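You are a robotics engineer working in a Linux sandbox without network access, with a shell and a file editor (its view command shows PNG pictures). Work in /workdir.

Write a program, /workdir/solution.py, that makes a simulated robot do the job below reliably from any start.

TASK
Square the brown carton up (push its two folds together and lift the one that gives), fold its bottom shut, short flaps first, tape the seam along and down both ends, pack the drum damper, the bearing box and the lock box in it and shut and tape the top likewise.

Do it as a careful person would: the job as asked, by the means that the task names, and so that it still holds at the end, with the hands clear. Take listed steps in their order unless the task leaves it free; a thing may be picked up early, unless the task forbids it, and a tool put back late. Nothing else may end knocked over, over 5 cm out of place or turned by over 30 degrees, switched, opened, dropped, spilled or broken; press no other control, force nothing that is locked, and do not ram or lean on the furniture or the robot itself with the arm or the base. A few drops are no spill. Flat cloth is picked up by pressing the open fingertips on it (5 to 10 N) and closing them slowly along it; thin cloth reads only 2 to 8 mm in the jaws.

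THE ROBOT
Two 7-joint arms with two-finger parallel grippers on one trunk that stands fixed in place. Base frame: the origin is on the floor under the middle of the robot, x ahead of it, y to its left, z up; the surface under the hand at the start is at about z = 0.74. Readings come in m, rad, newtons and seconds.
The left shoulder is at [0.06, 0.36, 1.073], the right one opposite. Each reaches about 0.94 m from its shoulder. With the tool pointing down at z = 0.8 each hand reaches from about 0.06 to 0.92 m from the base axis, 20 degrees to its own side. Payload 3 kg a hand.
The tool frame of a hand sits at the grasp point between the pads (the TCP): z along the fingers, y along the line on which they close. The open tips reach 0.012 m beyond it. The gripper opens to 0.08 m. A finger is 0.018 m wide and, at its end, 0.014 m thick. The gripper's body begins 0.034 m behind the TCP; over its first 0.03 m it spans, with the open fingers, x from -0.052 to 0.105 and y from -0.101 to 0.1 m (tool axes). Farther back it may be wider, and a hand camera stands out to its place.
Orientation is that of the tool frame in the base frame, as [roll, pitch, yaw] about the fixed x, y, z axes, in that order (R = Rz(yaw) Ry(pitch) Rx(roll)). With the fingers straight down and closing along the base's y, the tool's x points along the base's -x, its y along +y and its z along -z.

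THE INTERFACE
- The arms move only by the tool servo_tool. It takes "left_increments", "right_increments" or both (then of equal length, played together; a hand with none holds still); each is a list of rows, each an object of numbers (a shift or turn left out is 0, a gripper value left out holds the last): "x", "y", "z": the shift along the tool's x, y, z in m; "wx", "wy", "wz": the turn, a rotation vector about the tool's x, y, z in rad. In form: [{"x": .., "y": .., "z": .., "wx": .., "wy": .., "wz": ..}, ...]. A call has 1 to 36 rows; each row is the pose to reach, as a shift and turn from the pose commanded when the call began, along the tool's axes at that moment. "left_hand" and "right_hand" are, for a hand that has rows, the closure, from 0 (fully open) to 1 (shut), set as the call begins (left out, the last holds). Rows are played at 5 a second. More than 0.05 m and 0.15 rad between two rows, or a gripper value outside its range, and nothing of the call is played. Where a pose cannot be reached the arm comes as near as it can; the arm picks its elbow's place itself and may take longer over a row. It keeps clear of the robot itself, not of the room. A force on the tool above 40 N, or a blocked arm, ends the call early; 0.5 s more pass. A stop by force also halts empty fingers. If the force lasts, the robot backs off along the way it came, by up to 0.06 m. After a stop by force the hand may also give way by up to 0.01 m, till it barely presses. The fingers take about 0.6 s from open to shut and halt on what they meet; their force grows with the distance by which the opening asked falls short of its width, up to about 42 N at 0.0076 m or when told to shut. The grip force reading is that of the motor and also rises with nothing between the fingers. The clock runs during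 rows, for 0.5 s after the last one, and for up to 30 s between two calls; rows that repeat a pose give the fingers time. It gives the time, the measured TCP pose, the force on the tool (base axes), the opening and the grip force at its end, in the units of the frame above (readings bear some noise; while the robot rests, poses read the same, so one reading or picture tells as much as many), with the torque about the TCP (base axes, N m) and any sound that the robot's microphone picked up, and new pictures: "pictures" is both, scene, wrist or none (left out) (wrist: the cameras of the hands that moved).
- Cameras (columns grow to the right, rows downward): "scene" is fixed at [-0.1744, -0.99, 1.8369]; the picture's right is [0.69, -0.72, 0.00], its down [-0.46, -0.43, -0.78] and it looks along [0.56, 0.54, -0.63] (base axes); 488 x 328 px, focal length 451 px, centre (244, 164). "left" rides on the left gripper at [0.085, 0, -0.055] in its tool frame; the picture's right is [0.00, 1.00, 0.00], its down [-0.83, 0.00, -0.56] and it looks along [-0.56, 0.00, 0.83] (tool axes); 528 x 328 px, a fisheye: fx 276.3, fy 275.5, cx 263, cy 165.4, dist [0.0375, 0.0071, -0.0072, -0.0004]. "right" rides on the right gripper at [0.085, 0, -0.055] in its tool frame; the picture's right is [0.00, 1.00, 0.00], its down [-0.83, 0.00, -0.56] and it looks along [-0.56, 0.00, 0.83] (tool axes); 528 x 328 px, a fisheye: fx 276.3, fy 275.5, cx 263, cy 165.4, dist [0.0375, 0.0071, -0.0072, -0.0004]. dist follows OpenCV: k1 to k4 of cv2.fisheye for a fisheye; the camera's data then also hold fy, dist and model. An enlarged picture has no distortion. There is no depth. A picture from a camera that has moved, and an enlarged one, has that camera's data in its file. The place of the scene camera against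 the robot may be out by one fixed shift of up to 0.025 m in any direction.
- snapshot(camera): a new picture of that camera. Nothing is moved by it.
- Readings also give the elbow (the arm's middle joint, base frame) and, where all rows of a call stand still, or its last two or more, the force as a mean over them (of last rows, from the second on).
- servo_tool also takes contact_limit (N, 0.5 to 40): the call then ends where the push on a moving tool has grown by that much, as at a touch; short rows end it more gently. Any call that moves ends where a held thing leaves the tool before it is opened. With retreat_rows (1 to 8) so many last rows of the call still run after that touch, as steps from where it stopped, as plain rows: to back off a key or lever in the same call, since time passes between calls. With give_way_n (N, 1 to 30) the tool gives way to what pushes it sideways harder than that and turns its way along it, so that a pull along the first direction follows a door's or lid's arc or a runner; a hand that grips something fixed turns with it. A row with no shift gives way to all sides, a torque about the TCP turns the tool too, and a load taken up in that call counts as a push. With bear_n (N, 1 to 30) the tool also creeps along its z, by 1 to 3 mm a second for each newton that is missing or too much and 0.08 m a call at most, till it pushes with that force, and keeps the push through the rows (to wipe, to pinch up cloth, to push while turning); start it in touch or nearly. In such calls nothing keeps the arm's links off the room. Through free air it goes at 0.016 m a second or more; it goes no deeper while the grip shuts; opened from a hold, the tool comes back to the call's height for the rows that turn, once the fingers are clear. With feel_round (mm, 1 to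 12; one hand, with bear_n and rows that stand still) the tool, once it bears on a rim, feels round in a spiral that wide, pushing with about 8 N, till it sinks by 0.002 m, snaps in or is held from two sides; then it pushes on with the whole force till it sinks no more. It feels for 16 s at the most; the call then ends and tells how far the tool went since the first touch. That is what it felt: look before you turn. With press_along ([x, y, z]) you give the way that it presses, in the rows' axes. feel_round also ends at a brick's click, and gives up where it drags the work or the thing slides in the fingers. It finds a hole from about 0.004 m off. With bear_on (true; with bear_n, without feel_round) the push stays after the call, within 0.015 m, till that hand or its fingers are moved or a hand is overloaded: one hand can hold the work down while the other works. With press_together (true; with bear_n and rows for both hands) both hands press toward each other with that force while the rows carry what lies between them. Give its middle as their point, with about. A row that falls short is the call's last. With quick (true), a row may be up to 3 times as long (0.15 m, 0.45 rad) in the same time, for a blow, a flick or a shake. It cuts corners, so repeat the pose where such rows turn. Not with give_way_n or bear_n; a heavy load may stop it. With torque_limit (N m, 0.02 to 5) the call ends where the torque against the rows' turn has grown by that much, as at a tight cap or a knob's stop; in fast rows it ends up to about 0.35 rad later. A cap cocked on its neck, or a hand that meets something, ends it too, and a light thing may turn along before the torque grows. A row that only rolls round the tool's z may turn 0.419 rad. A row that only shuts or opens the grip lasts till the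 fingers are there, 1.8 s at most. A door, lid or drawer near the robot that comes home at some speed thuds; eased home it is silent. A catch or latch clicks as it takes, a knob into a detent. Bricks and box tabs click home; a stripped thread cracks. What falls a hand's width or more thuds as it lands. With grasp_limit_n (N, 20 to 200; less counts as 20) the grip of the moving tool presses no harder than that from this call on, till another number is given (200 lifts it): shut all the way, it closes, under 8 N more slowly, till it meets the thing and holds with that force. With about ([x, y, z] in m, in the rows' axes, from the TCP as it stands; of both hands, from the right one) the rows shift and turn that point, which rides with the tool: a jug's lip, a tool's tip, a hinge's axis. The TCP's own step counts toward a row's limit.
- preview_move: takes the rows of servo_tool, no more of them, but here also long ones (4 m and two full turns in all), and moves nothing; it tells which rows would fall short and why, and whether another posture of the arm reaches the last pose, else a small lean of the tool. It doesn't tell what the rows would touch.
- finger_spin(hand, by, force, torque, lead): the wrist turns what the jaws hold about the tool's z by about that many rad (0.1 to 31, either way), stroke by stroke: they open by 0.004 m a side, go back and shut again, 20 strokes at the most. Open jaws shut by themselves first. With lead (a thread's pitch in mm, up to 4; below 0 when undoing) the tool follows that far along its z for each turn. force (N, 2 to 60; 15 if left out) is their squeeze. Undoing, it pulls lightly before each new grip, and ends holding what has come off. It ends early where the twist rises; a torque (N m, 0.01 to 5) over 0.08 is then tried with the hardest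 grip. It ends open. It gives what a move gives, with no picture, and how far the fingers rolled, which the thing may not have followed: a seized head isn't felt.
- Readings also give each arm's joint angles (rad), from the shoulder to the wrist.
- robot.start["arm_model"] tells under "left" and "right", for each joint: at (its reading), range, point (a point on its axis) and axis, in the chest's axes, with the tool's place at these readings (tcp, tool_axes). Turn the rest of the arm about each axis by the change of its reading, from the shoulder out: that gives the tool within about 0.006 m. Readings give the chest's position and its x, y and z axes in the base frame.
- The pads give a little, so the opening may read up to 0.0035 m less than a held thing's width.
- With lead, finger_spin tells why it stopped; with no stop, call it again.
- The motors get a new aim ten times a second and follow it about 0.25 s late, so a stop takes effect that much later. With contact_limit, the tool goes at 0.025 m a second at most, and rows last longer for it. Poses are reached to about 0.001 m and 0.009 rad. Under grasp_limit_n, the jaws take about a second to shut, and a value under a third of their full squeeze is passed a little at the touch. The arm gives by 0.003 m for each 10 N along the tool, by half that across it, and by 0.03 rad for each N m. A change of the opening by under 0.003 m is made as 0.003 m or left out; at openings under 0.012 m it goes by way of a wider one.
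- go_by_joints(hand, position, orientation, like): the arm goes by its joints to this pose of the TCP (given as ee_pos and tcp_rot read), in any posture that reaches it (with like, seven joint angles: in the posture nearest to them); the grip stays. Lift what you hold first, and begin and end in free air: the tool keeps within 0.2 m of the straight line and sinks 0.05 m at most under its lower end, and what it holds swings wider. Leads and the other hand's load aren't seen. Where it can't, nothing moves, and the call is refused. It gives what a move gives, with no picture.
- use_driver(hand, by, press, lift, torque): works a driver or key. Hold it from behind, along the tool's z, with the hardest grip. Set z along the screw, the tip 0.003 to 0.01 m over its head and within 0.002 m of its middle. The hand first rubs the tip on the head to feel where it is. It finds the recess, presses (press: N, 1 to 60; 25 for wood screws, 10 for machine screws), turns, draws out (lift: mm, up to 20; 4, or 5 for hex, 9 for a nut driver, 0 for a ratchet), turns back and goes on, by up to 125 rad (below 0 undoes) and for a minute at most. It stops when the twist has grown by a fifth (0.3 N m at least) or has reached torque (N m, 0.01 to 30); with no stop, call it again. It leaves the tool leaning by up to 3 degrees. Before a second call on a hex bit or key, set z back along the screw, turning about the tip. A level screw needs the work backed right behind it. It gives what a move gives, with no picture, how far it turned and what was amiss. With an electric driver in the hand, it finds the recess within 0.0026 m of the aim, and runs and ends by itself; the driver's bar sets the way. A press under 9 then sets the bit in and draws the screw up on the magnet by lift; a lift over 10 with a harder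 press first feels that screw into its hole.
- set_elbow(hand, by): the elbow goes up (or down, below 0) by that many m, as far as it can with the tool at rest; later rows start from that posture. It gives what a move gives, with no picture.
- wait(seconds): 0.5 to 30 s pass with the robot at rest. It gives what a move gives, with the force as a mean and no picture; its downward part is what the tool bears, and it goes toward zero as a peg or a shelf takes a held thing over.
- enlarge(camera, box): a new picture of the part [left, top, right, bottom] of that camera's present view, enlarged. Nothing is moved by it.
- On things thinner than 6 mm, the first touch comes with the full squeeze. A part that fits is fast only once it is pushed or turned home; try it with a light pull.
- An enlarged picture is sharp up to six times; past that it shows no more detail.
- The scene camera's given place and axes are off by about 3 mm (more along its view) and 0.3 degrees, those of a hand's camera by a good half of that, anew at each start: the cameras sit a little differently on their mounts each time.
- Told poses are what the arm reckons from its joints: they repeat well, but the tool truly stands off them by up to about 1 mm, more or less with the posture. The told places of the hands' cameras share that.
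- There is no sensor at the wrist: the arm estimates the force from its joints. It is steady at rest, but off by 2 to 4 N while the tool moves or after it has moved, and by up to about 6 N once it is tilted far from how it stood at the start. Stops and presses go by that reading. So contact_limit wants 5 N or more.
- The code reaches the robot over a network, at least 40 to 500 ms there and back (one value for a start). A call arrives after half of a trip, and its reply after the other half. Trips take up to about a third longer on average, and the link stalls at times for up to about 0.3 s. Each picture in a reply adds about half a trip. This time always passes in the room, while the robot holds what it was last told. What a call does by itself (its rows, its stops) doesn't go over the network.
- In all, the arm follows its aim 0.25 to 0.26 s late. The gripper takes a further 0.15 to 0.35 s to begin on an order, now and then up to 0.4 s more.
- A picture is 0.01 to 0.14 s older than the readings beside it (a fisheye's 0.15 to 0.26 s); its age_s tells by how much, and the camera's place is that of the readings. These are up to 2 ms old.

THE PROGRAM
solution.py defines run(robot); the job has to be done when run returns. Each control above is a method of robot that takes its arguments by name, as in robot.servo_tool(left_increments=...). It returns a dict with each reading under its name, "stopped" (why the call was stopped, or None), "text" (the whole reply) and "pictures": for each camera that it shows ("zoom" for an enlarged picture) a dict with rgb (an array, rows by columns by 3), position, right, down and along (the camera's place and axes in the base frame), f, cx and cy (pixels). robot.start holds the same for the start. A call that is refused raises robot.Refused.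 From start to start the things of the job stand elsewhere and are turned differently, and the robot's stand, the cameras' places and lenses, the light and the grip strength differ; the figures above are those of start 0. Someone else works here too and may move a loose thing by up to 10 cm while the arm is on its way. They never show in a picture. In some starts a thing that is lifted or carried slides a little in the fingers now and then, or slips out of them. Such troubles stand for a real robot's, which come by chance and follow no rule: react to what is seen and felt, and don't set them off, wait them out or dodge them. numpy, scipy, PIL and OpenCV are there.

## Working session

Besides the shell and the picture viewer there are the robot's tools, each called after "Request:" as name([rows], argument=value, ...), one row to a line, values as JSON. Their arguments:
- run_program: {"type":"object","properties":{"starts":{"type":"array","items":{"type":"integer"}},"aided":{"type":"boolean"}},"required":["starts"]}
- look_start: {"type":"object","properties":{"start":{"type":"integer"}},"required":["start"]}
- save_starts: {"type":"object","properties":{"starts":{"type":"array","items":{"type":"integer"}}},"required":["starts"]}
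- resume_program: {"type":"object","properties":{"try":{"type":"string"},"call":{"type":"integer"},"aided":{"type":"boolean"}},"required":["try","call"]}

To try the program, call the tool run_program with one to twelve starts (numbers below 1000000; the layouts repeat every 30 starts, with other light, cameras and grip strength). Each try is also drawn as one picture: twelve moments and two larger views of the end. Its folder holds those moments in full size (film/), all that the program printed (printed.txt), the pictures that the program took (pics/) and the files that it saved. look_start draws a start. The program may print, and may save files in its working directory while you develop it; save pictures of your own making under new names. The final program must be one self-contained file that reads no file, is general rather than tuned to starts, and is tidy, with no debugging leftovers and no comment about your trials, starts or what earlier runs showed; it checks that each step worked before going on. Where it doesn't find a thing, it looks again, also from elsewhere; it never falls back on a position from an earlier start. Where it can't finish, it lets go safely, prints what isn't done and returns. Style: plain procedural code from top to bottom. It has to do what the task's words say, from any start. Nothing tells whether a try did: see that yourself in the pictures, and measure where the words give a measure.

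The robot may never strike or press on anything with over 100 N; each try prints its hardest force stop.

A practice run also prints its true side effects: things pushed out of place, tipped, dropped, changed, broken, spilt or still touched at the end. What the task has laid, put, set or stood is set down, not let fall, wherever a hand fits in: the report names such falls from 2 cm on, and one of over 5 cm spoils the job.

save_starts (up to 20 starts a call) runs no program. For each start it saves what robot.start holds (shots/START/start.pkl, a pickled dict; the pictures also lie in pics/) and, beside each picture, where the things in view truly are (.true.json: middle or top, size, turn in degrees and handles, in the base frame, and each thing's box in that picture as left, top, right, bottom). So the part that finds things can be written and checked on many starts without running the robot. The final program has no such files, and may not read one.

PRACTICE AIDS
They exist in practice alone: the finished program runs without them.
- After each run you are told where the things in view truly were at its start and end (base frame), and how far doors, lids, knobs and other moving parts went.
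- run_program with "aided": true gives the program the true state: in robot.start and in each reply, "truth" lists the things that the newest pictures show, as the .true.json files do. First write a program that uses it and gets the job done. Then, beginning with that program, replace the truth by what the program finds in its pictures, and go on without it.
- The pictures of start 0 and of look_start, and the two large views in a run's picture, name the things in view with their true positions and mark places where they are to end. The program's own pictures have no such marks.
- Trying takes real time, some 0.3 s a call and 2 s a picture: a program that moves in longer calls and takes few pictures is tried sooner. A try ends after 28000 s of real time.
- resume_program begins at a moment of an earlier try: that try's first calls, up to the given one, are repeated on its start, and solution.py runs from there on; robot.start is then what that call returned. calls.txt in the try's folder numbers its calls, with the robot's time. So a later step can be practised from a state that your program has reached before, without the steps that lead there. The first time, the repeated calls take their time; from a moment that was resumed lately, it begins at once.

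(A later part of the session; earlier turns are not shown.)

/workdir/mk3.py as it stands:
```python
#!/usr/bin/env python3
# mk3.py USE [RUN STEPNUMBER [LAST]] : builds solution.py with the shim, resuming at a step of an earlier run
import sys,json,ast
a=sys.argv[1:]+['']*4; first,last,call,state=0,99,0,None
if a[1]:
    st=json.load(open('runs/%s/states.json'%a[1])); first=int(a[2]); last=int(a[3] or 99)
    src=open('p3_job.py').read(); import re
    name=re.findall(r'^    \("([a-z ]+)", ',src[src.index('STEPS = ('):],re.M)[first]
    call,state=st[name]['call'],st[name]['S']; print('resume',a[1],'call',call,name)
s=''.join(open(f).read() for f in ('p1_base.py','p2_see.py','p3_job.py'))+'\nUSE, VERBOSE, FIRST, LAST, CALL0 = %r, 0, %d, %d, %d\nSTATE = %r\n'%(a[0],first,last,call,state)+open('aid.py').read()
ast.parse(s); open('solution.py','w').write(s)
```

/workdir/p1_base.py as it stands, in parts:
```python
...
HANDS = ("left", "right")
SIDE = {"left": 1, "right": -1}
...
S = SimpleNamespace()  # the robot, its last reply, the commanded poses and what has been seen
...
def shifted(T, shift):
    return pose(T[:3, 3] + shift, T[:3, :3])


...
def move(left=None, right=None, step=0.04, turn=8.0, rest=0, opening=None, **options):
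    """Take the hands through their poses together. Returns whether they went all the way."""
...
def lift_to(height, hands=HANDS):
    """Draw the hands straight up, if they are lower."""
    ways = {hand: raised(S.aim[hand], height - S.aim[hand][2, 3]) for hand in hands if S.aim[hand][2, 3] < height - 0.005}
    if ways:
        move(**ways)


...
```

```bash
cd /workdir && sed -n 1,360p p3_job.py
```

```text
# ---------------------------------------------------------------- looking round

def survey():
    """Look over the table from above, and again from other places while something is missing."""
    lift_to(1.0)
    found = {}
    for x, y in ((0.55, 0.0), (0.6, 0.12), (0.55, -0.14)):
        travel(pose([x, y + 0.2, 1.1], downward(180)), pose([x, y - 0.36, 1.1], downward(180)), opening={hand: 0.08 for hand in HANDS})
        pictures = look()
        see_table(pictures)
        seen = {"carton": see_flat(pictures), "tape gun": see_gun(pictures), **{name: see_part(pictures, name) for name in PARTS}}
        found.update({name: thing for name, thing in seen.items() if thing is not None})
        if len(found) == len(seen):
            break
    must(len(found) == len(seen), "not found: " + ", ".join(name for name in seen if name not in found))
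    S.flat, S.gun, S.parts = found["carton"], found["tape gun"], {name: found[name] for name in PARTS}
    S.spot = np.array([max(0.655, S.edge + 0.115), np.clip(S.gun[1, 3] + 0.43, -0.08, -0.04)])


def viewing(hand, target, heading, tilt, distance):
    """A tool pose whose camera looks at target, leaning back further where the arm needs it."""
    for lean in (tilt, 30, 45):
        axes = downward(heading, lean)
        T = pose(target - axes @ (CAMERA_PLACE + distance * CAMERA_VIEW), axes)
        if in_reach(hand, T):
            return T
    return pose(target - unit(target - shoulder(hand) * [1, 1, 0] - Z * target[2]) * 0.2 + Z * 0.26, downward(180))


def standing_by(hand, out=0.19):
    return pose([S.spot[0] - 0.04, S.spot[1] + out * SIDE[hand], 1.1], downward(90 * SIDE[hand], -10))


def stand_by(hands=HANDS):
    """Take the hands to where they are clear of the carton and look at it from both sides."""
    travel(**{hand: standing_by(hand) for hand in hands}, opening={hand: 0.08 for hand in hands})
    straighten(hands)


def check_carton(trouble):
    """Measure the carton, which should be about where and as S.carton says."""
    stand_by()
    for shift in ([-0.08, 0, 0.04], None):
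        seen = see_carton(look(), S.carton)
        if seen is not None:
            S.carton = seen
            return seen
        must(shift is not None, trouble)
        go(*(shifted(S.aim[hand], shift) for hand in HANDS))


def rim():
    """The frame in the middle of the carton's upper opening, level with the long flaps' hinges."""
    return S.carton.pose @ pose([0, 0, WALL / 2])


# ---------------------------------------------------------------- the parts

def hand_points(T, width):
    """Points on the outside of the hand at T, with the jaws that far open."""
    body = [(x, y, z) for x in (-0.02, 0.02) for y in np.linspace(-0.1, 0.1, 11) for z in (-0.034, -0.07, -0.11)]
    wrist = [(0.045 * cos(a), 0.045 * sin(a), z) for a in range(0, 360, 45) for z in (-0.11, -0.16, -0.21)]
    fingers = [(x, side * (width / 2 + y), z) for x in (-0.009, 0.009) for side in (-1, 1) for y, z in ((0.014, 0.012), (0.026, -0.025))]
    block, camera = corners((-0.053, -0.016, -0.08), (-0.03, 0.016, -0.043)), corners((0.08, -0.015, -0.084), (0.105, 0.015, -0.055))
    return at(T, np.vstack([body, wrist, fingers, block, camera]))


def clearance(points, things):
    """The least distance from the points to the boxes round the things."""
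    least = 1.0
    for thing in things:
        beyond = np.abs(at(inv(thing.pose), points) - Z * thing.size[2] / 2) - np.array(thing.size) / 2
        least = min(least, (np.linalg.norm(np.maximum(beyond, 0), axis=1) + np.minimum(beyond.max(axis=1), 0)).min())
    return least


def obstacles(name, standing):
    """The other parts and the carton: still flat, or standing on the work spot with its long flaps spread."""
    carton = SimpleNamespace(pose=S.flat, size=(WALL + 2 * FLAP, LENGTH + WIDTH, 2 * BOARD))
    if standing:
        carton = SimpleNamespace(pose=on_table(*S.spot), size=(LENGTH + 0.02, WIDTH + 2 * FLAP, WALL + FLAP))
    return [part for other, part in S.parts.items() if other != name] + [carton]


def grips(part, packing):
    """Tool poses for a part, in its own frame.

    The hand does not fit into the carton. So for packing a part is taken at one end with the hand
    leaning back: under an upright hand its other end then hangs down to the carton's floor.
    """
    length, width, height = part.size
    headings = (0, 90, 180, 270) if abs(length - width) < 0.002 else (0, 180)
    if packing:
        back, up = min(length / 2 - 0.006, 0.05), max(height - 0.007, 0.019)
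        tilt = next((a for a in range(10, 42) if (length / 2 + back) * sin(a) + up * cos(a) > 0.061), 42)
        return [pose(axes=rot(Z, heading)) @ pose([-back, 0, up], downward(0, tilt)) for heading in (headings[:1] if part.name == DAMPER else headings)]
    middle, end = [-0.02 * (part.name == DAMPER), 0, max(height - 0.012, 0.02)], 0.03 if part.name == DAMPER else length / 2 - 0.008
    ways = ((0, 0, 0), (0, 0, 20), (0, 180, -20), (end / 2, 0, 25), (end / 2, 180, -25), (end, 0, 25), (end, 180, -25), (end, 0, 38))
    return [pose(middle, rot(Z, heading)) @ pose([-back, 0, 0], downward(camera, tilt)) for back, camera, tilt in ways for heading in headings]


def opening_for(part):
    return min(part.size[1] + 0.022, 0.08)


def best_grip(hand, part, packing, things):
    """The first of the grips within reach that has enough room round it, or the roomiest, and that room."""
    rated = [(grip, min(clearance(hand_points(part.pose @ grip, opening_for(part)), things), 0.012))
             for grip in grips(part, packing) if in_reach(hand, part.pose @ grip)]
    return max(rated, key=lambda pair: pair[1], default=(None, -0.03))


def footprint(part, margin=0.0):
    x, y = np.array(part.size[:2]) / 2 + margin
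    return at(part.pose, [(a, b, 0.005) for a in np.linspace(-x, x, 7) for b in (-y, 0, y)])


def is_ready(part):
    """Whether the part lies left of where the carton is worked on, and so that it can be taken for packing."""
    return footprint(part)[:, 1].min() > S.spot[1] + 0.2 and best_grip("left", part, True, obstacles(part.name, True))[1] > 0.005


def free_place(hand, part, grip, standing):
    """The best place for the part to wait at; if the hand reaches none, one from which the left hand can take it on."""
    things, rated = obstacles(part.name, standing), []
    for x in np.arange(S.edge + 0.06, 0.86, 0.03):
        for y in np.arange(S.spot[1] + 0.12, 0.5, 0.03):
            for yaw in (0, 45, 90):
                there = SimpleNamespace(name=part.name, size=part.size, pose=on_table(x, y, yaw))
                if is_table(footprint(there, 0.025)) and in_reach(hand, there.pose @ grip):
                    room = min(clearance(footprint(there), things) / 4, clearance(hand_points(there.pose @ grip, opening_for(part)), things), 0.012)
                    if room > 0.003:
                        rated.append((is_ready(there), room - 0.01 * np.hypot(x - 0.72, y - 0.3) - 1e-5 * yaw, there.pose))
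    must(rated, f"there is no free place for the {part.name}")
    return max(rated, key=lambda entry: entry[:2])[2]


def search_part(name):
    """Look for a part all over the table."""
    lift_to(1.0)
    stand_by(["right"])
    for x, y, heading in ((0.55, 0.2, 180), (0.62, 0.36, 180), (0.62, 0.1, 90), (0.5, 0.05, 180)):
        travel(pose([x, y, 1.1], downward(heading)), opening={"left": 0.08})
        part = see_part(look(), name)
        if part is not None:
            S.parts[name] = part
            return
    raise NotDone(f"the {name} is not to be seen")


def pick_up(hand, name, packing, standing):
    """Take a part, after a close look. Returns False if that has to be planned anew."""
    part = S.parts[name]
    grip = best_grip(hand, part, packing, obstacles(name, standing))[0]
    must(grip is not None, f"the {name} is out of reach")
    view = viewing(hand, part.pose[:3, 3], heading_of(hand, part.pose @ grip), 20, 0.26)
    if standing:
        travel(**{hand: raised(view, max(0, 0.99 - view[2, 3]))})
    travel(**{hand: view}, opening={hand: 0.08})
    straighten([hand])
    seen = see_part(look([hand]), name, part)
    if seen is None:
        search_part(name)
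        return False
    S.parts[name] = seen
    distance, angle = apart(seen.pose, part.pose)
    if distance > 0.02 or angle > 12 or seen.size != part.size:
        return False
    T = seen.pose @ grip
    down = (move(**{hand: way_to(hand, raised(T, 0.09)) + [raised(T, 0.04)]}, opening={hand: opening_for(part)})
            and move(**{hand: T}, step=0.01, rest=1, contact_limit=12))
    if down and abs(set_jaws(hand, 0) - part.size[1]) < 0.006:
        S.held = SimpleNamespace(hand=hand, part=seen, grip=grip)
        return True
    set_jaws(hand, opening_for(part))
    lift_to(TABLE + 0.14, [hand])
    return False


def still_held():
    if S.held is not None and jaws(S.held.hand) < S.held.part.size[1] - 0.008:
        S.held = None
    return S.held is not None


def set_down(place, height):
    """Carry the held part to a place at that height above it and lower it till it stands on the table."""
    hand, part, T = S.held.hand, S.held.part, place @ S.held.grip
    start = raised(S.aim[hand], max(0, T[2, 3] + height - S.aim[hand][2, 3]))
    go(**{hand: [start] + way_to(hand, raised(T, height), start)}, rest=1)
    if still_held():
        move(**{hand: raised(T, 0.015)})
        move(**{hand: raised(T, -0.001)}, step=0.005, rest=1, contact_limit=8)
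        set_jaws(hand, opening_for(part))
        part.pose, S.held = place, None
        lift_to(TABLE + max(height, 0.14), [hand])
    else:
        search_part(part.name)


def make_ready(name, standing):
    """Move a part till it is ready; the right hand fetches what lies too far off for the left."""
    for _ in range(7):
        part = S.parts[name]
        if is_ready(part):
            return
        hand = "right" if best_grip("left", part, False, obstacles(name, standing))[0] is None else "left"
        other = HANDS[hand == "left"]
        travel(**{other: standing_by(other, 0.36)})
        if pick_up(hand, name, False, standing):
            set_down(free_place(hand, S.held.part, S.held.grip, standing), 0.055)
    raise NotDone(f"the {name} could not be moved aside")


def clear_work_spot():
    for name in sorted(PARTS, key=lambda name: S.parts[name].pose[1, 3]):
        make_ready(name, False)


# ---------------------------------------------------------------- squaring the carton up

def find_flat_carton():
    lift_to(0.95)
    for shift in ([0, 0, 0], [-0.06, 0, 0.03], [0.03, -0.1, 0]):
        travel(*(shifted(standing_by(hand, 0.2), np.add(shift, [0, -0.1, 0])) for hand in HANDS), opening={hand: 0.08 for hand in HANDS})
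        straighten()
        S.flat = see_flat(look())
        if S.flat is not None:
            return
    raise NotDone("the flat carton is not to be seen")


def pressing(hand, places):
    """Poses with shut fingers on the places, the wrist leaning toward the shoulder as far as the reach needs."""
    toward = unit(np.cross(Z, shoulder(hand) - places[0]))
    for lean in range(0, 30, 5):
        axes = rot(toward, lean) @ downward(90 * SIDE[hand])
        low = 0.009 * abs(axes[2, 0]) + 0.014 * abs(axes[2, 1])
        poses = [pose(place + Z * low, axes) @ pose([0, 0, -0.012]) for place in places]
        if all(in_reach(hand, raised(T, 0.06)) for T in poses):
            break
    return poses


def slide_flat_carton():
    """Press both hands on the flat carton and slide it to the work spot."""
    goal = on_table(S.spot[0], S.spot[1] - WIDTH / 2)
    for attempt in range(5):
        find_flat_carton()
        distance, angle = apart(S.flat, goal)
        if distance < 0.015 and angle < 4:
            return
        path = [blend(S.flat, goal, s) for s in np.linspace(0, 1, 9)]
        ways = {hand: pressing(hand, [at(T, [-0.035, 0.12 * SIDE[hand], 2 * BOARD]) for T in path]) for hand in HANDS}
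        travel(**{hand: raised(ways[hand][0], 0.06) for hand in HANDS}, opening={hand: 0 for hand in HANDS})
        if move(**{hand: raised(ways[hand][0], 0.012) for hand in HANDS}, step=0.02):
            depth = 0.003 + 0.001 * attempt
            if move(**{hand: raised(ways[hand][0], -depth) for hand in HANDS}, step=0.004, rest=2):
                move(**{hand: [raised(T, -depth) for T in ways[hand]] for hand in HANDS}, step=0.012, rest=2)
        move(*(raised(S.aim[hand], 0.03) for hand in HANDS), step=0.015)
    raise NotDone("the flat carton could not be slid to the work spot")


def lift_fold(heights, squeeze):
    """Push the folds together and lift the right one, then bend the walls past square so that they spring back to it."""
    fold = S.flat @ pose([0, (LENGTH + WIDTH) / 2, 0])
    level = {hand: 0.0 for hand in HANDS}

    def tip(hand, y, z, tilt):
        return fold @ fingertip([0, y, z + level[hand]], downward(90 * SIDE[hand], -tilt), -1)

    def beside(out, left, right):
        return tip("left", out, left, 9), tip("right", -LENGTH - WIDTH - out, right, 12)

    def on_arc(angles, push):
        """The left hand stops the near wall; the right one carries the far fold round its wall's hinge."""
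        ways = [], []
        for angle in angles:
            inward = np.interp(angle, (10, 18, 28, 40, 80), (push, push - 0.004, 0.004, 0.002, 0.001))
            radius = WIDTH - np.interp(angle, (70, 85), (0, 0.003))
            back = max(0, 0.036 - 0.065 * cos(angle) / sin(angle))
            ways[0].append(tip("left", back - inward, heights[0], 9))
            ways[1].append(tip("right", inward - LENGTH - radius * cos(angle), 0.004 + radius * sin(angle), np.interp(angle, (30, 90), (12, 24))))
        return ways

    def pushing():
        return (reading("left", "contact_force") - reading("right", "contact_force")) @ fold[:3, 1] / 2

    travel(*beside(0.015, 0.08, 0.08), opening={hand: 0.04 for hand in HANDS})
    go(*beside(0.012, 0.007, 0.008), step=0.015, rest=1)
    move(*beside(0.012, 0.001, 0.002), step=0.001, rest=3)
    for hand, low in zip(HANDS, (0.0028, 0.0037)):
        level[hand] = float(np.clip(at(measured(hand), [-0.008, 0, 0.012])[2] - TABLE - low, -0.002, 0.002))
    go(*beside(0.008, *heights), step=0.004, rest=1)
    opened = move(*beside(-0.008, *heights), step=0.004, rest=1) and move(*on_arc([10], squeeze), step=0.008, rest=2) and pushing() > 6
    opened = opened and move(*on_arc([18, 28], squeeze), step=0.008, rest=2) and pushing() < 13
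    if not opened:
        move(*beside(-0.006, *heights), step=0.006)
        move(*beside(0.015, *heights), step=0.006)
        return False
    go(*on_arc(range(40, 101, 10), squeeze), step=0.008, turn=3.5, rest=1)
    go([shifted(S.aim["left"], [0, 0.03, 0.01]), shifted(S.aim["left"], [0, 0.07, 0.15])])
    move(right=on_arc([110, 120, 128, 134], squeeze)[1], step=0.008, rest=30)
    go(right=on_arc([125, 115, 105, 95, 85, 75], squeeze)[1], step=0.01)
    go(right=shifted(S.aim["right"], [0, -0.04, 0.05]), step=0.02)
    lying = fold @ pose([0, -LENGTH / 2, WIDTH / 2 + BOARD], np.column_stack([Y, -Z, -X]))
    S.carton = SimpleNamespace(pose=lying, shear=0.05, short=0, long=[0, 0], lower=0)
    return True


def square_up():
    for heights, squeeze in (((0.0046, 0.0098), 0.012), ((0.0042, 0.009), 0.015), ((0.0052, 0.0106), 0.015), ((0.0038, 0.0082), 0.017)):
        slide_flat_carton()
        if lift_fold(heights, squeeze):
            must(abs(check_carton("the carton did not open").shear) < 0.3, "the carton does not stay square")
            return
    raise NotDone("the carton's folds do not give")


# ---------------------------------------------------------------- turning the carton

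def lowest(C):
    return min(at(C, panel)[:, 2].min() for panel in panels(S.carton))


def quarter_turn(hold, trouble):
    """Clamp the carton between the hands at hold (in its frame) and tip its top away from the robot."""
    C = S.carton.pose
    axis = np.argmax(np.abs(C[1, :3]))
    across = C[:3, axis] * np.sign(C[1, axis])
    half = (LENGTH, WIDTH)[axis] / 2 + BOARD
    start = pose(at(C, hold), rot(Z, bearing_of(across) - 90))
    carried = inv(start) @ C

    def clamp(frames, gap):
        return {hand: [T @ pose(axes=rot(Y, -38)) @ fingertip([0, SIDE[hand] * (half + gap), 0], downward(90 * SIDE[hand], -46), -1)
                       for T in frames] for hand in HANDS}

    path = []
    for s in np.linspace(0, 1, 13):
        T = blend(start, pose([*S.spot, 0]), s) @ pose(axes=rot(Y, 90 * s))
        path.append(raised(T, TABLE + 0.012 - lowest(T @ carried)))
    end = raised(path[-1], -0.012)
    above = clamp([raised(start, 0.09)], 0.06)
    travel(**{hand: above[hand][0] for hand in HANDS}, opening={hand: 0.045 for hand in HANDS})
    go(**clamp([start], 0.02))
    go(**clamp([start], -0.005), step=0.005, rest=2)
    go(**clamp(path, -0.005), step=0.02, rest=1)
    move(**clamp([raised(end, -0.002)], -0.005), step=0.004, rest=2)
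    go(**clamp([end], 0.025), step=0.01)
    go(**clamp([raised(end, 0.1) @ pose(axes=rot(Y, -45))], 0.06))
    S.carton.pose = end @ carried
    check_carton(trouble)


def carry_by_flap(goal):
    """Pinch the upright long flap on the carton's -y side with the right hand and slide the carton's rim to goal."""
    start, pinch = rim(), pose([0, -(WIDTH + BOARD) / 2, 0.064], downward(180))
    travel(right=raised(start @ pinch, 0.05), opening={"right": 0.04})
    go(right=start @ pinch, step=0.02)
```

```bash
cd /workdir && sed -n 360,720p p3_job.py
```

```text
    go(right=start @ pinch, step=0.02)
    must(0.001 < set_jaws("right", 0) < 0.008, "the fingers missed the long flap")
    go(right=[raised(blend(start, goal, s), 0.001) @ pinch for s in np.linspace(0, 1, 10)] + [goal @ pinch], step=0.015, turn=6, rest=1)
    set_jaws("right", 0.04)
    go(right=raised(S.aim["right"], 0.05))
    S.carton.pose = goal @ pose([0, 0, -WALL / 2])


def bring_to_spot(trouble):
    """Have the standing carton on the work spot with its length pointing away from the robot."""
    for _ in range(3):
        goal = pose([*S.spot, rim()[2, 3]])
        distance, angle = apart(rim(), goal)
        if distance < 0.015 and angle < 4:
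            return
        carry_by_flap(goal)
        check_carton(trouble)
    raise NotDone(trouble)


def turn_upright():
    """Two quarter turns take the carton from its open end onto its taped one."""
    quarter_turn([0, 0, 0.005], "the carton did not come to stand on its end")
    quarter_turn([0, 0, -0.022], "the carton did not come to stand on its bottom")
    S.carton = SimpleNamespace(pose=S.carton.pose @ pose(axes=rot(Y, 180)), shear=-S.carton.shear, short=0, long=[0, 0], lower=90)
    bring_to_spot("the upright carton could not be brought to the work spot")


# ---------------------------------------------------------------- the flaps

def on_flap(out, half, angle, radius):
    """The point on the outer face of the flap hinged at out * half, and that face's normal. 0 is upright, 90 shut."""
    along, normal = Z * cos(angle) - out * sin(angle), out * cos(angle) + Z * sin(angle)
    return out * half + along * radius + normal * BOARD, normal


def crease_short_flaps():
    """Bend both short flaps far in, so that they rest more than half shut. The carton's length lies across.

    The hands push along one line, since the carton, open at both ends, would otherwise be sheared flat.
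    """
    def tips(angles, out=0.0, up=0.0):
        ways = [], []
        for hand, way in zip(HANDS, ways):
            axes = rot(Y, 38 * SIDE[hand]) @ downward(90)
            for angle in angles:
                place, normal = on_flap(SIDE[hand] * X, LENGTH / 2, angle, np.interp(angle, (0, 60), (0.055, 0.04)))
                place = place + normal * (out + 0.012 * abs(normal @ axes[:, 1])) + [0, 0.03, up - BOARD]
                way.append(rim() @ pose(place, axes) @ pose([0, 0, -0.012]))
        return ways

    travel(*(way[0] for way in tips([0], 0.04, 0.05)), opening={hand: 0 for hand in HANDS})
    go(*tips([0], 0.012), step=0.02)
    go(*tips([0, 20, 40, 60, 80, 100, 115, 125]), step=0.008, rest=10)
    go(*tips([110, 90, 70, 55]), step=0.015)
    go(*tips([55], 0.07, 0.04))
    S.carton.short = 65


def fold_short_flaps():
    """Fold both short flaps in at once; the right hand is left holding them down.

    It straddles the far flap and pulls it down, while the left hand pushes the near one
    a little ahead, so that the right hand's free finger lands on it.
    """
    def holder(angle, out=0.0):
        place = on_flap(X, LENGTH / 2, angle, 0.06)[0] - BOARD * Z
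        return rim() @ pose(place + [out - 0.04, -0.045, 0.012], downward(-90))

    def pusher(angle, out=0.0):
        place = on_flap(-X, LENGTH / 2, angle, 0.056)[0] - BOARD * Z
        lean, behind = rot(Y, -15), np.interp(angle, (75, 90), (0.054, 0.04))
        return rim() @ pose(place + [-out, 0.045, 0] - lean @ X * behind, lean @ downward(90)) @ pose([0, 0, -0.012])

    travel(raised(pusher(0, 0.018), 0.06), raised(holder(0, 0.018), 0.06), opening={hand: 0.08 for hand in HANDS})
    go(pusher(0, 0.018), holder(0, 0.018), step=0.02)
    go([pusher(a) for a in (0, 15, 35, 55, 72, 85, 90, 90)], [holder(a) for a in (0, 15, 30, 40, 50, 62, 75, 90)], step=0.006, rest=2)
    go([shifted(S.aim["left"], [-0.01, 0, 0.03]), shifted(S.aim["left"], [-0.03, 0, 0.13])], step=0.025)


def at_long_flap(hand, angle):
    """The pose in which the hand's fingertips bear on the long flap of its side."""
    out = SIDE[hand] * Y
    place, normal = on_flap(out, WIDTH / 2, angle, np.interp(angle, (-78, 0, 45), (0.055, 0.064, 0.048)))
    axes = downward(90 * SIDE[hand], np.interp(angle, (-78, 0, 45, 90), (-75, -60, -60, -47)))
    return rim() @ pose(place + normal * 0.008 * abs(normal @ axes[:, 0]), axes) @ pose([0, 0, -0.012])


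def at_flap_edge(hand, angle):
    """The pose in which the fingers' ends bear on the long flap's edge, so that they also press the carton down."""
    corner = on_flap(SIDE[hand] * Y, WIDTH / 2, angle, FLAP - 0.002)[0]
    return rim() @ pose(corner, downward(90 * SIDE[hand], np.interp(angle, (15, 45), (-35, -47)))) @ pose([0.001, 0, -0.012])


def fold_long_flap(hand):
    """Fold the long flap on the hand's side shut from where it rests, and keep it down."""
    rest = S.carton.long[HANDS.index(hand)]
    if rest > -20:
        path = [at_flap_edge(hand, a) for a in np.linspace(rest, 45, 7)] + [at_long_flap(hand, a) for a in (65, 78, 90)]
        before = path[0] @ pose([0, 0, -0.015])
    else:
        path = [at_long_flap(hand, a) for a in np.linspace(max(rest - 15, -80), 90, 12)]
        before = shifted(path[0], [0, 0.04 * SIDE[hand], 0.015])
    travel(**{hand: shifted(before, [0, 0.02 * SIDE[hand], rim()[2, 3] + 0.14 - before[2, 3]])}, opening={hand: 0.064})
    go(**{hand: before}, step=0.025)
    go(**{hand: path}, step=0.006, rest=2)


def leave_long_flaps():
    """Let the held long flaps rise to where they rest; they then keep the short ones down."""
    move(*(S.aim[hand] for hand in HANDS), rest=20)
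    go(*([at_long_flap(hand, a) for a in (75, 60, 45, 30, 15)] for hand in HANDS), step=0.02)
    go(*(shifted(S.aim[hand], rim()[:3, 1] * SIDE[hand] * 0.05 + 0.06 * Z) for hand in HANDS))
    S.carton.long = [45, 45]


def fold_long_flaps(which):
    """Fold the long flaps over the short ones, which the right hand holds down."""
    S.carton.short = 90
    fold_long_flap("left")
    go(right=raised(S.aim["right"], 0.12), step=0.02)
    fold_long_flap("right")
    leave_long_flaps()
    must(min(check_carton(f"the carton was upset while its {which} was folded").long) > 18, f"the {which} flaps did not fold")


def shut_bottom():
    crease_short_flaps()
    must(check_carton("the carton was upset while its bottom was folded").short > 50, "the short bottom flaps did not fold")
    bring_to_spot("the carton could not be turned round")
    hold = rim() @ pose([0, -0.042, 0.011], downward(-90))
    travel(right=raised(hold, 0.1), opening={"right": 0.08})
    go(right=raised(hold, 0.045))
    go(right=hold, step=0.008, rest=2)
    fold_long_flaps("bottom")


def shut_top():
    fold_short_flaps()
    fold_long_flaps("top")


def spread_long_flaps():
    """Bend both long top flaps outward, so that the hand gets down to the rim."""
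    def inside(angles, up=0.0):
        ways = []
        for hand in HANDS:
            out, axes = SIDE[hand] * Y, downward(90 * SIDE[hand], -12)
            places = [on_flap(out, WIDTH / 2, -angle, 0.052) for angle in angles]
            ways.append([rim() @ pose(place - normal * (BOARD + 0.008 * abs(normal @ axes[:, 0])) + up * Z, axes) @ pose([0, 0, -0.012])
                         for place, normal in places])
        return ways

    travel(*(way[0] for way in inside([-14], 0.05)), opening={hand: 0.064 for hand in HANDS})
    go(*inside([-14]), step=0.02)
    go(*inside([0, 15, 30, 45, 60, 75, 90, 105, 120, 130]), step=0.008, rest=6)
    go(*inside([110, 90, 70, 55]), step=0.012)
    go(*(raised(S.aim[hand], 0.07) for hand in HANDS))
    S.carton.long = [-70, -70]
    must(max(check_carton("the top flaps did not spread").long) < -45, "the top flaps did not spread")


# ---------------------------------------------------------------- packing

# Where the hand lets each part go, in the rim's frame: x, y and its camera's heading.
BERTHS = {DAMPER: (-0.04, -0.027, -9), BEARING: (0.045, 0.012, 180), LOCK: (-0.046, 0.016, 0)}


def lower_into_carton(part):
    """Carry the held part over the carton and down till the hand meets the rim. Returns whether it got there."""
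    x, y, heading = BERTHS[part.name]
    T = rim() @ pose([x, y, -0.031], downward(heading))
    start = raised(S.aim["left"], T[2, 3] + 0.17 - S.aim["left"][2, 3])
    if move([start] + way_to("left", raised(T, 0.17), start) + [raised(T, 0.06)], step=0.03, rest=1):
        move(T, step=0.006, rest=1, contact_limit=15)
    return apart(measured("left"), T)[0] < 0.012


def pack(name):
    for _ in range(6):
        make_ready(name, True)
        if not pick_up("left", name, True, True):
            continue
        part = S.held.part
        if lower_into_carton(part) and still_held():
            set_jaws("left", part.size[1] + 0.008)
            S.held = None
        lift_to(rim()[2, 3] + 0.14, ["left"])
        if still_held():
            set_down(part.pose, 0.24)
        check_carton("the carton was upset while it was packed")
        if see_inside(look(), name):
            del S.parts[name]
            return
        search_part(name)
    raise NotDone(f"the {name} could not be packed")


# ---------------------------------------------------------------- taping

def take_gun():
    """Take the tape gun by its handle in the right hand, after a close look."""
    for attempt in range(6):
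        heading = bearing_of(S.gun[:3, 0]) + 180
        travel(right=viewing("right", S.gun[:3, 3], heading, 0, 0.34 + 0.02 * attempt), opening={"right": 0.08})
        straighten(["right"])
        seen = see_gun(look(["right"]))
        if seen is None:
            travel(right=pose([0.5, -0.4 - 0.04 * attempt, 1.12], downward(180)))
            seen = see_gun(look())
            S.gun = S.gun if seen is None else seen
            continue
        distance, angle = apart(seen, S.gun)
        S.gun = seen
        if distance > 0.02 or angle > 10:
            continue
        T = S.gun @ pose(GUN_GRIP, downward(180))
        down = move(right=[raised(T, 0.1), raised(T, 0.045)], opening={"right": 0.048}) and move(right=T, step=0.01, rest=1, contact_limit=12)
        if down and abs(set_jaws("right", 0) - 0.022) < 0.004:
            S.taping = True
            return
        set_jaws("right", 0.048)
        lift_to(TABLE + 0.2, ["right"])
    raise NotDone("the tape gun could not be taken")


def put_gun_back():
    T = S.gun @ pose(GUN_GRIP, downward(180))
    if S.aim["right"][2, 2] > -0.7:
        move(right=pose([0.62, -0.48, 1.02], rot(X, 35) @ T[:3, :3]), turn=7)
    move(right=[shifted(T, [-0.03, 0.01, 0.13]), raised(T, 0.06), raised(T, 0.025)], step=0.03, turn=7)
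    move(right=raised(T, -0.001), step=0.005, rest=1, contact_limit=9)
    set_jaws("right", 0.048)
    S.taping = False
    move(right=[raised(S.aim["right"], 0.08), shifted(S.aim["right"], [-0.06, 0.02, 0.2])])


def lay_tape():
    """Hold the long flaps shut with the left hand and roll a strip up the far end, along the seam and down the near end.

    The roller's pressure comes from the arm's give, so its lag behind the aim tells where the carton is.
    Returns whether the tape was heard to run all the way and to be cut.
    """
    top = rim() @ pose([0, 0, BOARD])
    roller = pose(-GUN_ROLLER) @ pose(GUN_GRIP, downward(180))
    leg = -0.05

    def gun(x, z, lean, y=0.0):
        """The tool pose with the roller's axle at x, y, z and the gun's handle leaning toward the robot."""
        return top @ pose([x, y, z], rot(Y, -lean) @ np.column_stack([-Z, X, -Y])) @ roller

    def lag():
        return at(inv(top) @ measured("right") @ inv(roller), [0, 0, 0]) - at(inv(top) @ S.aim["right"] @ inv(roller), [0, 0, 0])

    def across_seam(z):
        return top @ fingertip([-0.055, 0, z], downward(180, -40), 1)

    def from_side(z, x=0.02, y=0.055):
        return top @ fingertip([x, y, z], downward(90, -45), 1)

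    def roll(path, **options):
        go(right=path, rest=2, **options)
        return heard("rip")

    travel(across_seam(0.09), opening={"left": 0.08})
    go(across_seam(0.03), step=0.012)
    go(across_seam(0.02), rest=3, opening={"left": 0.052})
    go(across_seam(-0.004), step=0.01)
    T = S.aim["right"]
    go(right=[raised(T, 0.1), pose([0.68, -0.5, 0.99], T[:3, :3]), gun(0.05, 0.04, 20, -0.25), gun(0.13, 0.035, 15, -0.1), gun(0.132, 0.02, 12),
              gun(0.132, leg, 3)], step=0.03, turn=7, rest=2)
    slack = lag()
    for x in (0.116, 0.112, 0.112, 0.112, 0.112):
        go(right=gun(x, leg, 3), step=0.004, rest=3)
        lack = 0.1187 - x - (lag() - slack)[0]
        top = top @ pose([-np.clip(lack, -0.005, 0.005), 0, 0])
        if x < 0.115 and abs(lack) < 0.0015:
            break
    ran = roll([gun(0.112, -0.015, 3)] + [gun(0.1035 + 0.0085 * cos(a), -0.006 + 0.017 * sin(a), 3) for a in (20, 45, 70, 90)], step=0.004)
    for x in (0.088, 0.07):
        roll(gun(x, 0.0105, 3), step=0.005)
        roller = pose([np.clip(0.0023 - (lag() - slack)[2], -0.004, 0.004), 0, 0]) @ roller
    ran = roll(gun(0.02, 0.0105, 3), step=0.006) and ran
    go([shifted(S.aim["left"], [-0.01, 0, 0.025]), shifted(S.aim["left"], [-0.03, 0.08, 0.05])], step=0.02)
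    go([top @ pose([-0.07, 0.14, 0.08], downward(150)), top @ pose([-0.02, 0.13, 0.07], downward(95, -10)), from_side(0.02)], opening={"left": 0.064})
    go(from_side(-0.004), step=0.008, rest=1)
    ran = roll([gun(0.02 - 0.12 * s, 0.0105 - 0.0015 * s, 3 + 32 * s) for s in np.linspace(0, 1, 13)], step=0.006) and ran
    roll([gun(-0.112, 0.01, 40), gun(-0.124, 0.006, 48), gun(-0.128, -0.004, 56), gun(-0.124, -0.012, 62), gun(-0.117, -0.016, 65)], step=0.004, turn=3.5)
    top = top @ pose([np.clip(0.0028 + (lag() - slack)[0], -0.003, 0.004), 0, 0])
    ran = roll([gun(-0.117, -0.018, 65), gun(-0.117, leg, 65)], step=0.005) and ran
    for x, lean in ((-0.1185, 42), (-0.1175, 38), (-0.116, 36)):
        roll(gun(x, leg, lean), step=0.005, turn=3.5)
        cut = heard("snap")
        if cut:
            break
    go(right=gun(-0.16, leg, 42), step=0.01)
    go([from_side(0.05), from_side(0.15, 0, 0.15)], [gun(-0.17, 0.05, 42), gun(-0.13, 0.05, 42, -0.22)], step=0.03)
    return ran and cut


def tape_seam(which):
    for _ in range(2):
        take_gun()
        laid = lay_tape()
        put_gun_back()
        S.carton.long = [90, 90]
        shut = min(check_carton(f"the carton was upset while its {which} was taped").long) > 80
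        if laid and shut and see_tape(look()):
            return
    raise NotDone(f"the tape does not hold the {which} shut")


# ---------------------------------------------------------------- the job

def let_go():
    """Put down what is held and take the hands away."""
    lift_to(1.05)
    try:
        if S.taping:
            put_gun_back()
        if still_held():
            set_down(S.held.part.pose, 0.24)
    except NotDone as trouble:
        print(f"While letting go: {trouble}.")
    move(opening={hand: 0.08 for hand in HANDS}, rest=4)
    lift_to(1.05)


STEPS = (
    ("finding the things", survey),
    ("clearing a place to work on", clear_work_spot),
    ("squaring the carton up", square_up),
    ("standing it bottom up", lambda: quarter_turn([0, -0.01, 0], "the carton did not come to stand bottom up")),
    ("folding the bottom shut", shut_bottom),
    ("taping the bottom", lambda: tape_seam("bottom")),
    ("turning the carton upright", turn_upright),
    ("spreading the top flaps", spread_long_flaps),
    ("packing the drum damper", lambda: pack(DAMPER)),
    ("packing the bearing box", lambda: pack(BEARING)),
    ("packing the lock box", lambda: pack(LOCK)),
    ("folding the top shut", shut_top),
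    ("taping the top", lambda: tape_seam("top")),
)


def run(robot):
    S.robot, S.reply, S.sounds, S.held, S.taping = robot, robot.start, "", None, False
    S.aim = {hand: measured(hand) for hand in HANDS}
    for number, (_, step) in enumerate(STEPS):
        try:
            step()
        except (NotDone, robot.Refused) as trouble:
            print(f"Stopped: {trouble}. Not done: " + "; ".join(name for name, _ in STEPS[number:]) + ".")
            let_go()
            return
    print("The carton is packed and taped at the bottom and the top.")
```

```bash
cd /workdir && tail -15 runs/041_start6/seen.txt; grep -n "== folding the top" -A30 runs/041_start6/moves.txt | cut -c1-330
```

```text
   part #226 drum damper ([0.725, 0.31], 0) | None
   carton #237 [0.6595, -0.0811] yaw -0.8 shear -0.02 long [-69.0, -70.0] dz -0.0017 tip 0.0 short [0.2, 0.0] other [90.2, 90.0, 89.9, 89.9]
   inside #240 drum damper True ([0.003, -0.035, -0.083], -10.0, 0) seen None
== packing the bearing box #240 t416
   part #244 bearing box ([0.725, 0.4], 0) | None
   carton #255 [0.6595, -0.0811] yaw -0.8 shear -0.02 long [-69.0, -70.0] dz -0.0017 tip 0.0 short [0.2, 0.0] other [90.2, 90.0, 89.9, 89.8]
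   inside #258 bearing box True ([0.048, 0.015, -0.085], 92.0, 0) seen None
== packing the lock box #258 t448
   part #262 lock box ([0.791, 0.185], -11) | None
   carton #273 [0.6595, -0.0811] yaw -0.8 shear -0.02 long [-69.0, -70.0] dz -0.0017 tip 0.0 short [0.2, 0.0] other [90.1, 90.0, 89.8, 89.8]
   inside #276 lock box True ([-0.026, 0.016, -0.078], 0.0, 4) seen None
== folding the top shut #276 t481
  ! #280 ['fold_short_flaps:700', 'shut_top:761'] ['left hand out of reach, approached as far as the arm can: row 3 (row 3: the arm would meet the other arm; short by 0.01 m and 0.0 rad)']
  ! #281 ['lift_to:225', 'let_go:939'] ['left hand out of reach, approached as far as the arm can: row 1 (row 1: the arm would meet the other arm; short by 0.029 m and 0.0 rad)']
  ! #283 ['lift_to:225', 'let_go:948'] ['left hand out of reach, approached as far as the arm can: row 1 (row 1: the arm would meet the other arm; short by 0.009 m and 0.0 rad)']
116:== folding the top shut
117-#277 t484 fold_short_flaps:697 l [0.4795, -0.0347, 0.9547] F[0.0, 1.0, 0.0] w0.0800 r [0.7469, -0.1275, 0.973] F[-1.0, 0.0, -0.0] w0.0800
118-#278 t485 fold_short_flaps:698 l [0.4792, -0.0349, 0.8941] F[0.0, 2.0, 1.0] w0.0800 r [0.7467, -0.1277, 0.9137] F[-0.0, 0.0, 1.0] w0.0800
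119-#279 t492 fold_short_flaps:699 l [0.5709, -0.0356, 0.8467] F[1.0, 1.0, 2.0] w0.0800 r [0.6658, -0.1256, 0.8589] F[-2.0, -0.0, 5.0] w0.0798
120-#280 t494 fold_short_flaps:700 l [0.5585, -0.0358, 0.8858] F[0.0, 1.0, 1.0] w0.0800 left hand out of reach, approached as far as the arm can: row 3 (row 3: the arm would meet the other arm; short by 0.01 m and 0.0 rad)
121-#281 t494 lift_to:225 l [0.5585, -0.0354, 0.889] F[1.0, 1.0, 0.0] w0.0800 r [0.6647, -0.1253, 0.896] F[1.0, 3.0, 0.0] w0.0799 left hand out of reach, approached as far as the arm can: row 1 (row 1: the arm would meet the other arm; short by 0.029 m and 0.0 rad)
122-#282 t496 let_go:947 l [0.5584, -0.0357, 0.8893] F[1.0, 1.0, 0.0] w0.0800 r [0.6647, -0.1254, 0.8958] F[-0.0, 3.0, 2.0] w0.0798
123-#283 t497 lift_to:225 l [0.5583, -0.0358, 0.9132] F[2.0, 1.0, 1.0] w0.0800 r [0.6649, -0.1265, 0.9255] F[-1.0, 1.0, -1.0] w0.0800 left hand out of reach, approached as far as the arm can: row 1 (row 1: the arm would meet the other arm; short by 0.009 m and 0.0 rad)
```

```bash
cd /workdir && python3 - <<'E'
s=open('p3_job.py').read()
s=s.replace('''shifted(S.aim["left"], [-0.01, 0, 0.03]), shifted(S.aim["left"], [-0.03, 0, 0.13])], step=0.025)''','''shifted(S.aim["left"], [-0.012, 0.005, 0.025]), shifted(S.aim["left"], [-0.04, 0.07, 0.1])], step=0.025)''')
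s=s.replace('''    """Put down what is held and take the hands away."""
    lift_to(1.05)
''','''    """Put down what is held and take the hands away."""
    move(*(shifted(S.aim[hand], [0, 0.04 * SIDE[hand], 0.06]) for hand in HANDS))
    lift_to(1.05)
''')
open('p3_job.py','w').write(s)
E
python3 mk3.py '' 041_start6 11
```

```text
resume 041_start6 call 276 folding the top shut
```

Request:
resume_program(try="041_start6", call=276, aided=true)

```text
start 6: the program ran to its end; ended at 644 s after 64 calls; force stops 0; side effects: bearing box was let fall 3 cm into its place; picture: runs/042_start6/film.png
truly, at the start (base frame, m): brown carton middle [0.692, -0.172, 0.742], turned -63.0 degrees; drum damper middle [0.761, 0.059, 0.753], turned -41.0 degrees; brown carton inside top [0.653, -0.192, 0.818], turned -63.0 degrees; bearing box middle [0.61, 0.147, 0.752], turned -84.0 degrees; lock box middle [0.791, 0.185, 0.759], turned -11.0 degrees; brown carton back bottom flap middle [0.68, -0.346, 0.751], turned to 0.0 degrees (shut 90.0, open 0.0); brown carton front bottom flap middle [0.613, -0.212, 0.742], turned to 0.0 degrees (shut 90.0, open 0.0); brown carton back wall middle [0.759, -0.306, 0.751], turned to 178.0 degrees (shut 90.0, open 0.0); brown carton left bottom flap middle [0.603, -0.183, 0.748], turned to 0.0 degrees (shut 90.0, open 0.0); red tape gun middle [0.762, -0.5, 0.769], turned 6.0 degrees; brown carton left wall middle [0.679, -0.145, 0.748], turned to 2.0 degrees (shut 90.0, open 0.0); brown carton back top flap middle [0.839, -0.267, 0.751], turned to 0.0 degrees (shut 90.0, open 0.0); brown carton front top flap middle [0.772, -0.133, 0.742], turned to 0.0 degrees (shut 90.0, open 0.0); brown carton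 left top flap middle [0.755, -0.107, 0.748], turned to 0.0 degrees (shut 90.0, open 0.0)
truly, at the end (base frame, m): brown carton middle [0.665, -0.02, 0.792], turned -2.0 degrees; brown carton back top flap middle [0.664, -0.135, 0.843], turned to 89.9 degrees (shut 90.0, open 0.0); brown carton front top flap middle [0.663, -0.058, 0.843], turned to 89.9 degrees (shut 90.0, open 0.0); brown carton left top flap middle [0.595, -0.093, 0.839], turned to 89.7 degrees (shut 90.0, open 0.0); brown carton back wall middle [0.662, -0.173, 0.792], turned to 91.2 degrees (shut 90.0, open 0.0); brown carton right top flap middle [0.732, -0.1, 0.839], turned to 89.7 degrees (shut 90.0, open 0.0); brown carton left wall middle [0.557, -0.093, 0.792], turned to 88.8 degrees (shut 90.0, open 0.0); red tape gun middle [0.764, -0.498, 0.769], turned 6.0 degrees
truly, parts that move: brown carton back bottom flap turns from 90 (shut) to 0 (open) degrees: 0 at the start, -0.1 to 90.3 on the way, 90 at the end; brown carton front bottom flap turns from 90 (shut) to 0 (open) degrees: 0 at the start, 0 to 90.3 on the way, 90 at the end; brown carton back wall turns from 90 (shut) to 0 (open) degrees: 178 at the start, 91.1 to 178 on the way, 91.2 at the end; brown carton left bottom flap turns from 90 (shut) to 0 (open) degrees: 0 at the start, 0 to 90 on the way, 89.7 at the end; brown carton left wall turns from 90 (shut) to 0 (open) degrees: 2 at the start, 2 to 88.8 on the way, 88.8 at the end; brown carton back top flap turns from 90 (shut) to 0 (open) degrees: 0 at the start, -129.5 to 90 on the way, 89.9 at the end; brown carton front top flap turns from 90 (shut) to 0 (open) degrees: 0 at the start, -128.1 to 90 on the way, 89.9 at the end; brown carton left top flap turns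 from 90 (shut) to 0 (open) degrees: 0 at the start, 0 to 89.7 on the way, 89.7 at the end
The carton is packed and taped at the bottom and the top.
```

View /workdir/runs/042_start6/film.png

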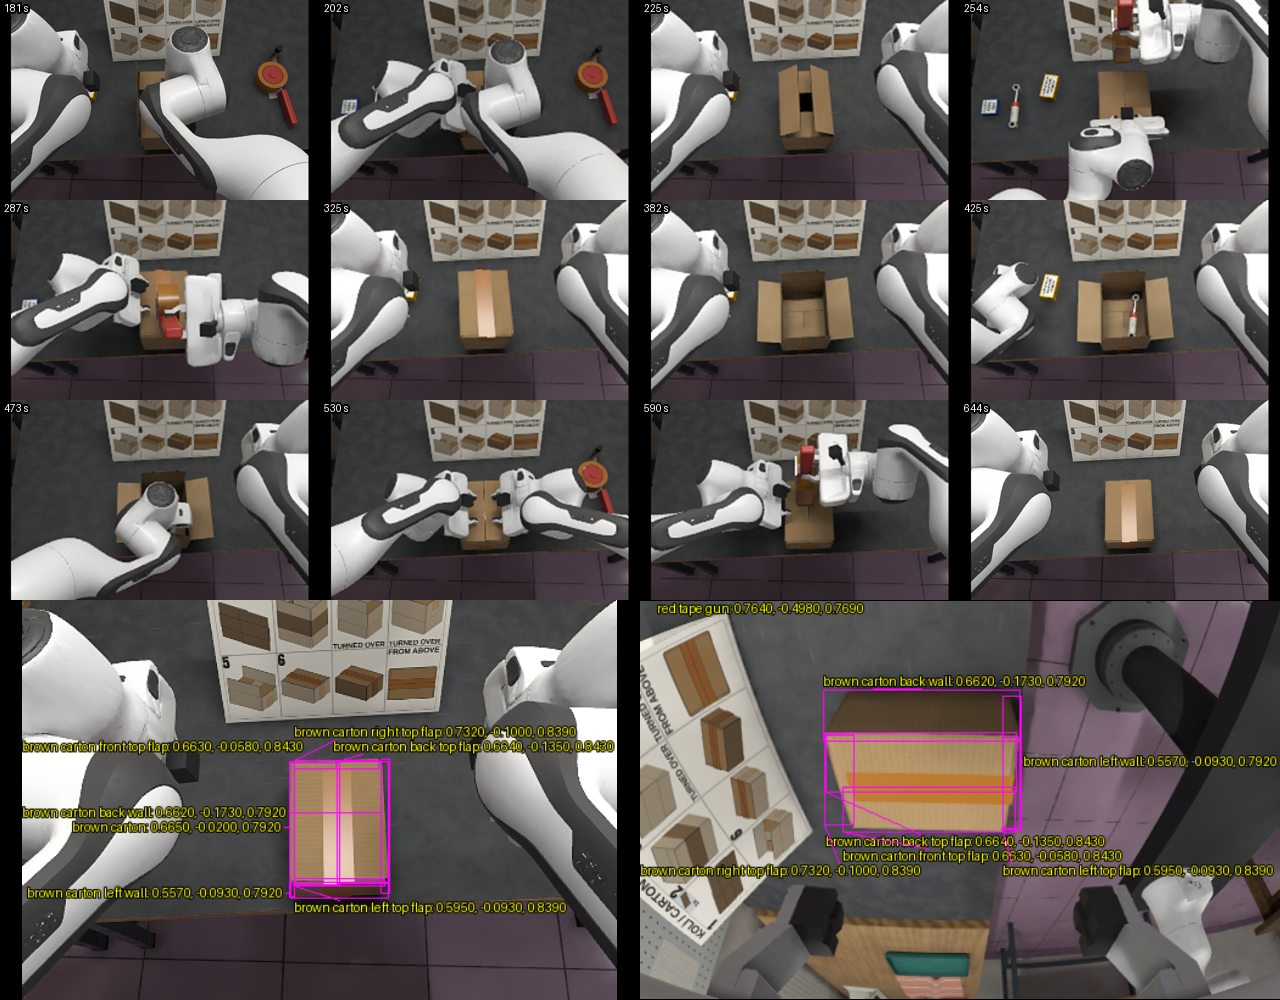

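```bash
cd /workdir && cat runs/042_start6/seen.txt; cut -c1-200 runs/042_start6/moves.txt | grep -E "heard|lay_tape" | head -50; ls runs/042_start6/pics runs/042_start6/film
```

```text
== resume #276 t481
== folding the top shut #276 t481
   carton #297 [0.6605, -0.0825] yaw -1.8 shear -0.02 long [30.0, 28.0] dz -0.0017 tip 0.0 short [86.5, 86.3] other [90.0, 90.0, 89.7, 89.7]
== taping the top #297 t540
   gun #300 ([0.763, -0.5], 6) | None
   carton #337 [0.6635, -0.0966] yaw -2.1 shear -0.02 long [90.0, 90.0] dz -0.0017 tip 0.0 short [89.7, 89.7] other [90.0, 90.0, 89.7, 89.7]
   tape #340 None
#304 t554 lay_tape:887 l [0.6043, -0.081, 0.9525] F[-1.0, 2.0, 1.0] w0.0800
#305 t556 lay_tape:888 l [0.6046, -0.0812, 0.8938] F[-1.0, 2.0, 4.0] w0.0800
#306 t558 lay_tape:889 l [0.6048, -0.0812, 0.8842] F[-2.0, 3.0, 4.0] w0.0522
#307 t559 lay_tape:890 l [0.6044, -0.0822, 0.8627] F[-2.0, 1.0, 10.0] w0.0513
#308 t566 lay_tape:892 r [0.7876, -0.0884, 1.0563] F[4.0, -1.0, -6.0] w0.0219
#309 t568 lay_tape:892 r [0.8166, -0.088, 0.984] F[5.0, -0.0, -5.0] w0.0219
#310 t570 lay_tape:896 r [0.8019, -0.0877, 0.9845] F[8.0, 0.0, -7.0] w0.0220
#311 t572 lay_tape:896 r [0.8003, -0.0886, 0.9848] F[9.0, -1.0, -6.0] w0.0220 heard: rip
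#312 t576 roll:884 r [0.7903, -0.0877, 1.0452] F[6.0, -0.0, -5.0] w0.0220 heard: rip
#315 t583 roll:884 r [0.7069, -0.085, 1.0435] F[6.0, -2.0, -1.0] w0.0220 heard: snap, rip, rip
#316 t585 lay_tape:906 l [0.5733, -0.0012, 0.908] F[-1.0, 1.0, -0.0] w0.0520
#317 t590 lay_tape:907 l [0.6832, -0.0261, 0.8824] F[1.0, 2.0, 2.0] w0.0640
#318 t591 lay_tape:908 l [0.6839, -0.0258, 0.8595] F[2.0, 2.0, 6.0] w0.0638
#319 t599 roll:884 r [0.5453, -0.0791, 1.0362] F[6.0, -1.0, 0.0] w0.0220 heard: rip, rip, rip, rip, rip
#320 t603 roll:884 r [0.4866, -0.0773, 1.026] F[5.0, 0.0, -1.0] w0.0220 heard: rip, rip
#321 t611 roll:884 r [0.3953, -0.0735, 0.9394] F[1.0, 1.0, -4.0] w0.0226 Q4 [-0.11, 0.18, 0.36, 2.7, 1.82, 1.44, -0.87] heard: rip
#323 t614 roll:884 r [0.3953, -0.0738, 0.9046] F[2.0, 1.0, -5.0] w0.0226 Q4 [-0.1, 0.31, 0.34, 2.66, 1.8, 1.43, -0.96] heard: rip, snap, rip
#325 t620 roll:884 r [0.4598, -0.076, 0.9622] F[2.0, 1.0, -6.0] w0.0227 heard: snap
#326 t622 lay_tape:918 r [0.407, -0.0748, 0.9559] F[5.0, -1.0, -7.0] w0.0227 Q4 [-0.12, 0.13, 0.36, 2.69, 1.82, 1.44, -0.42]
#327 t625 lay_tape:919 l [0.6667, 0.0703, 1.0125] F[0.0, 1.0, 2.0] w0.0640 r [0.4295, -0.2957, 1.0551] F[5.0, 1.0, -6.0] w0.0226 Q4 [-0.41, -0.08, -0.01, 2.61, 1.25, 1.79, -0.16]
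runs/042_start6/film:
00_181s.png
01_202s.png
02_225s.png
03_254s.png
04_287s.png
05_325s.png
06_382s.png
07_425s.png
08_473s.png
09_530s.png
10_590s.png
11_644s.png

runs/042_start6/pics:
321_right.json
321_right.png
343_left.json
343_left.png
344_right.json
344_right.png
347_right.json
347_right.png
386_left.json
386_left.png
387_right.json
387_right.png
389_left.json
389_left.png
390_right.json
390_right.png
```

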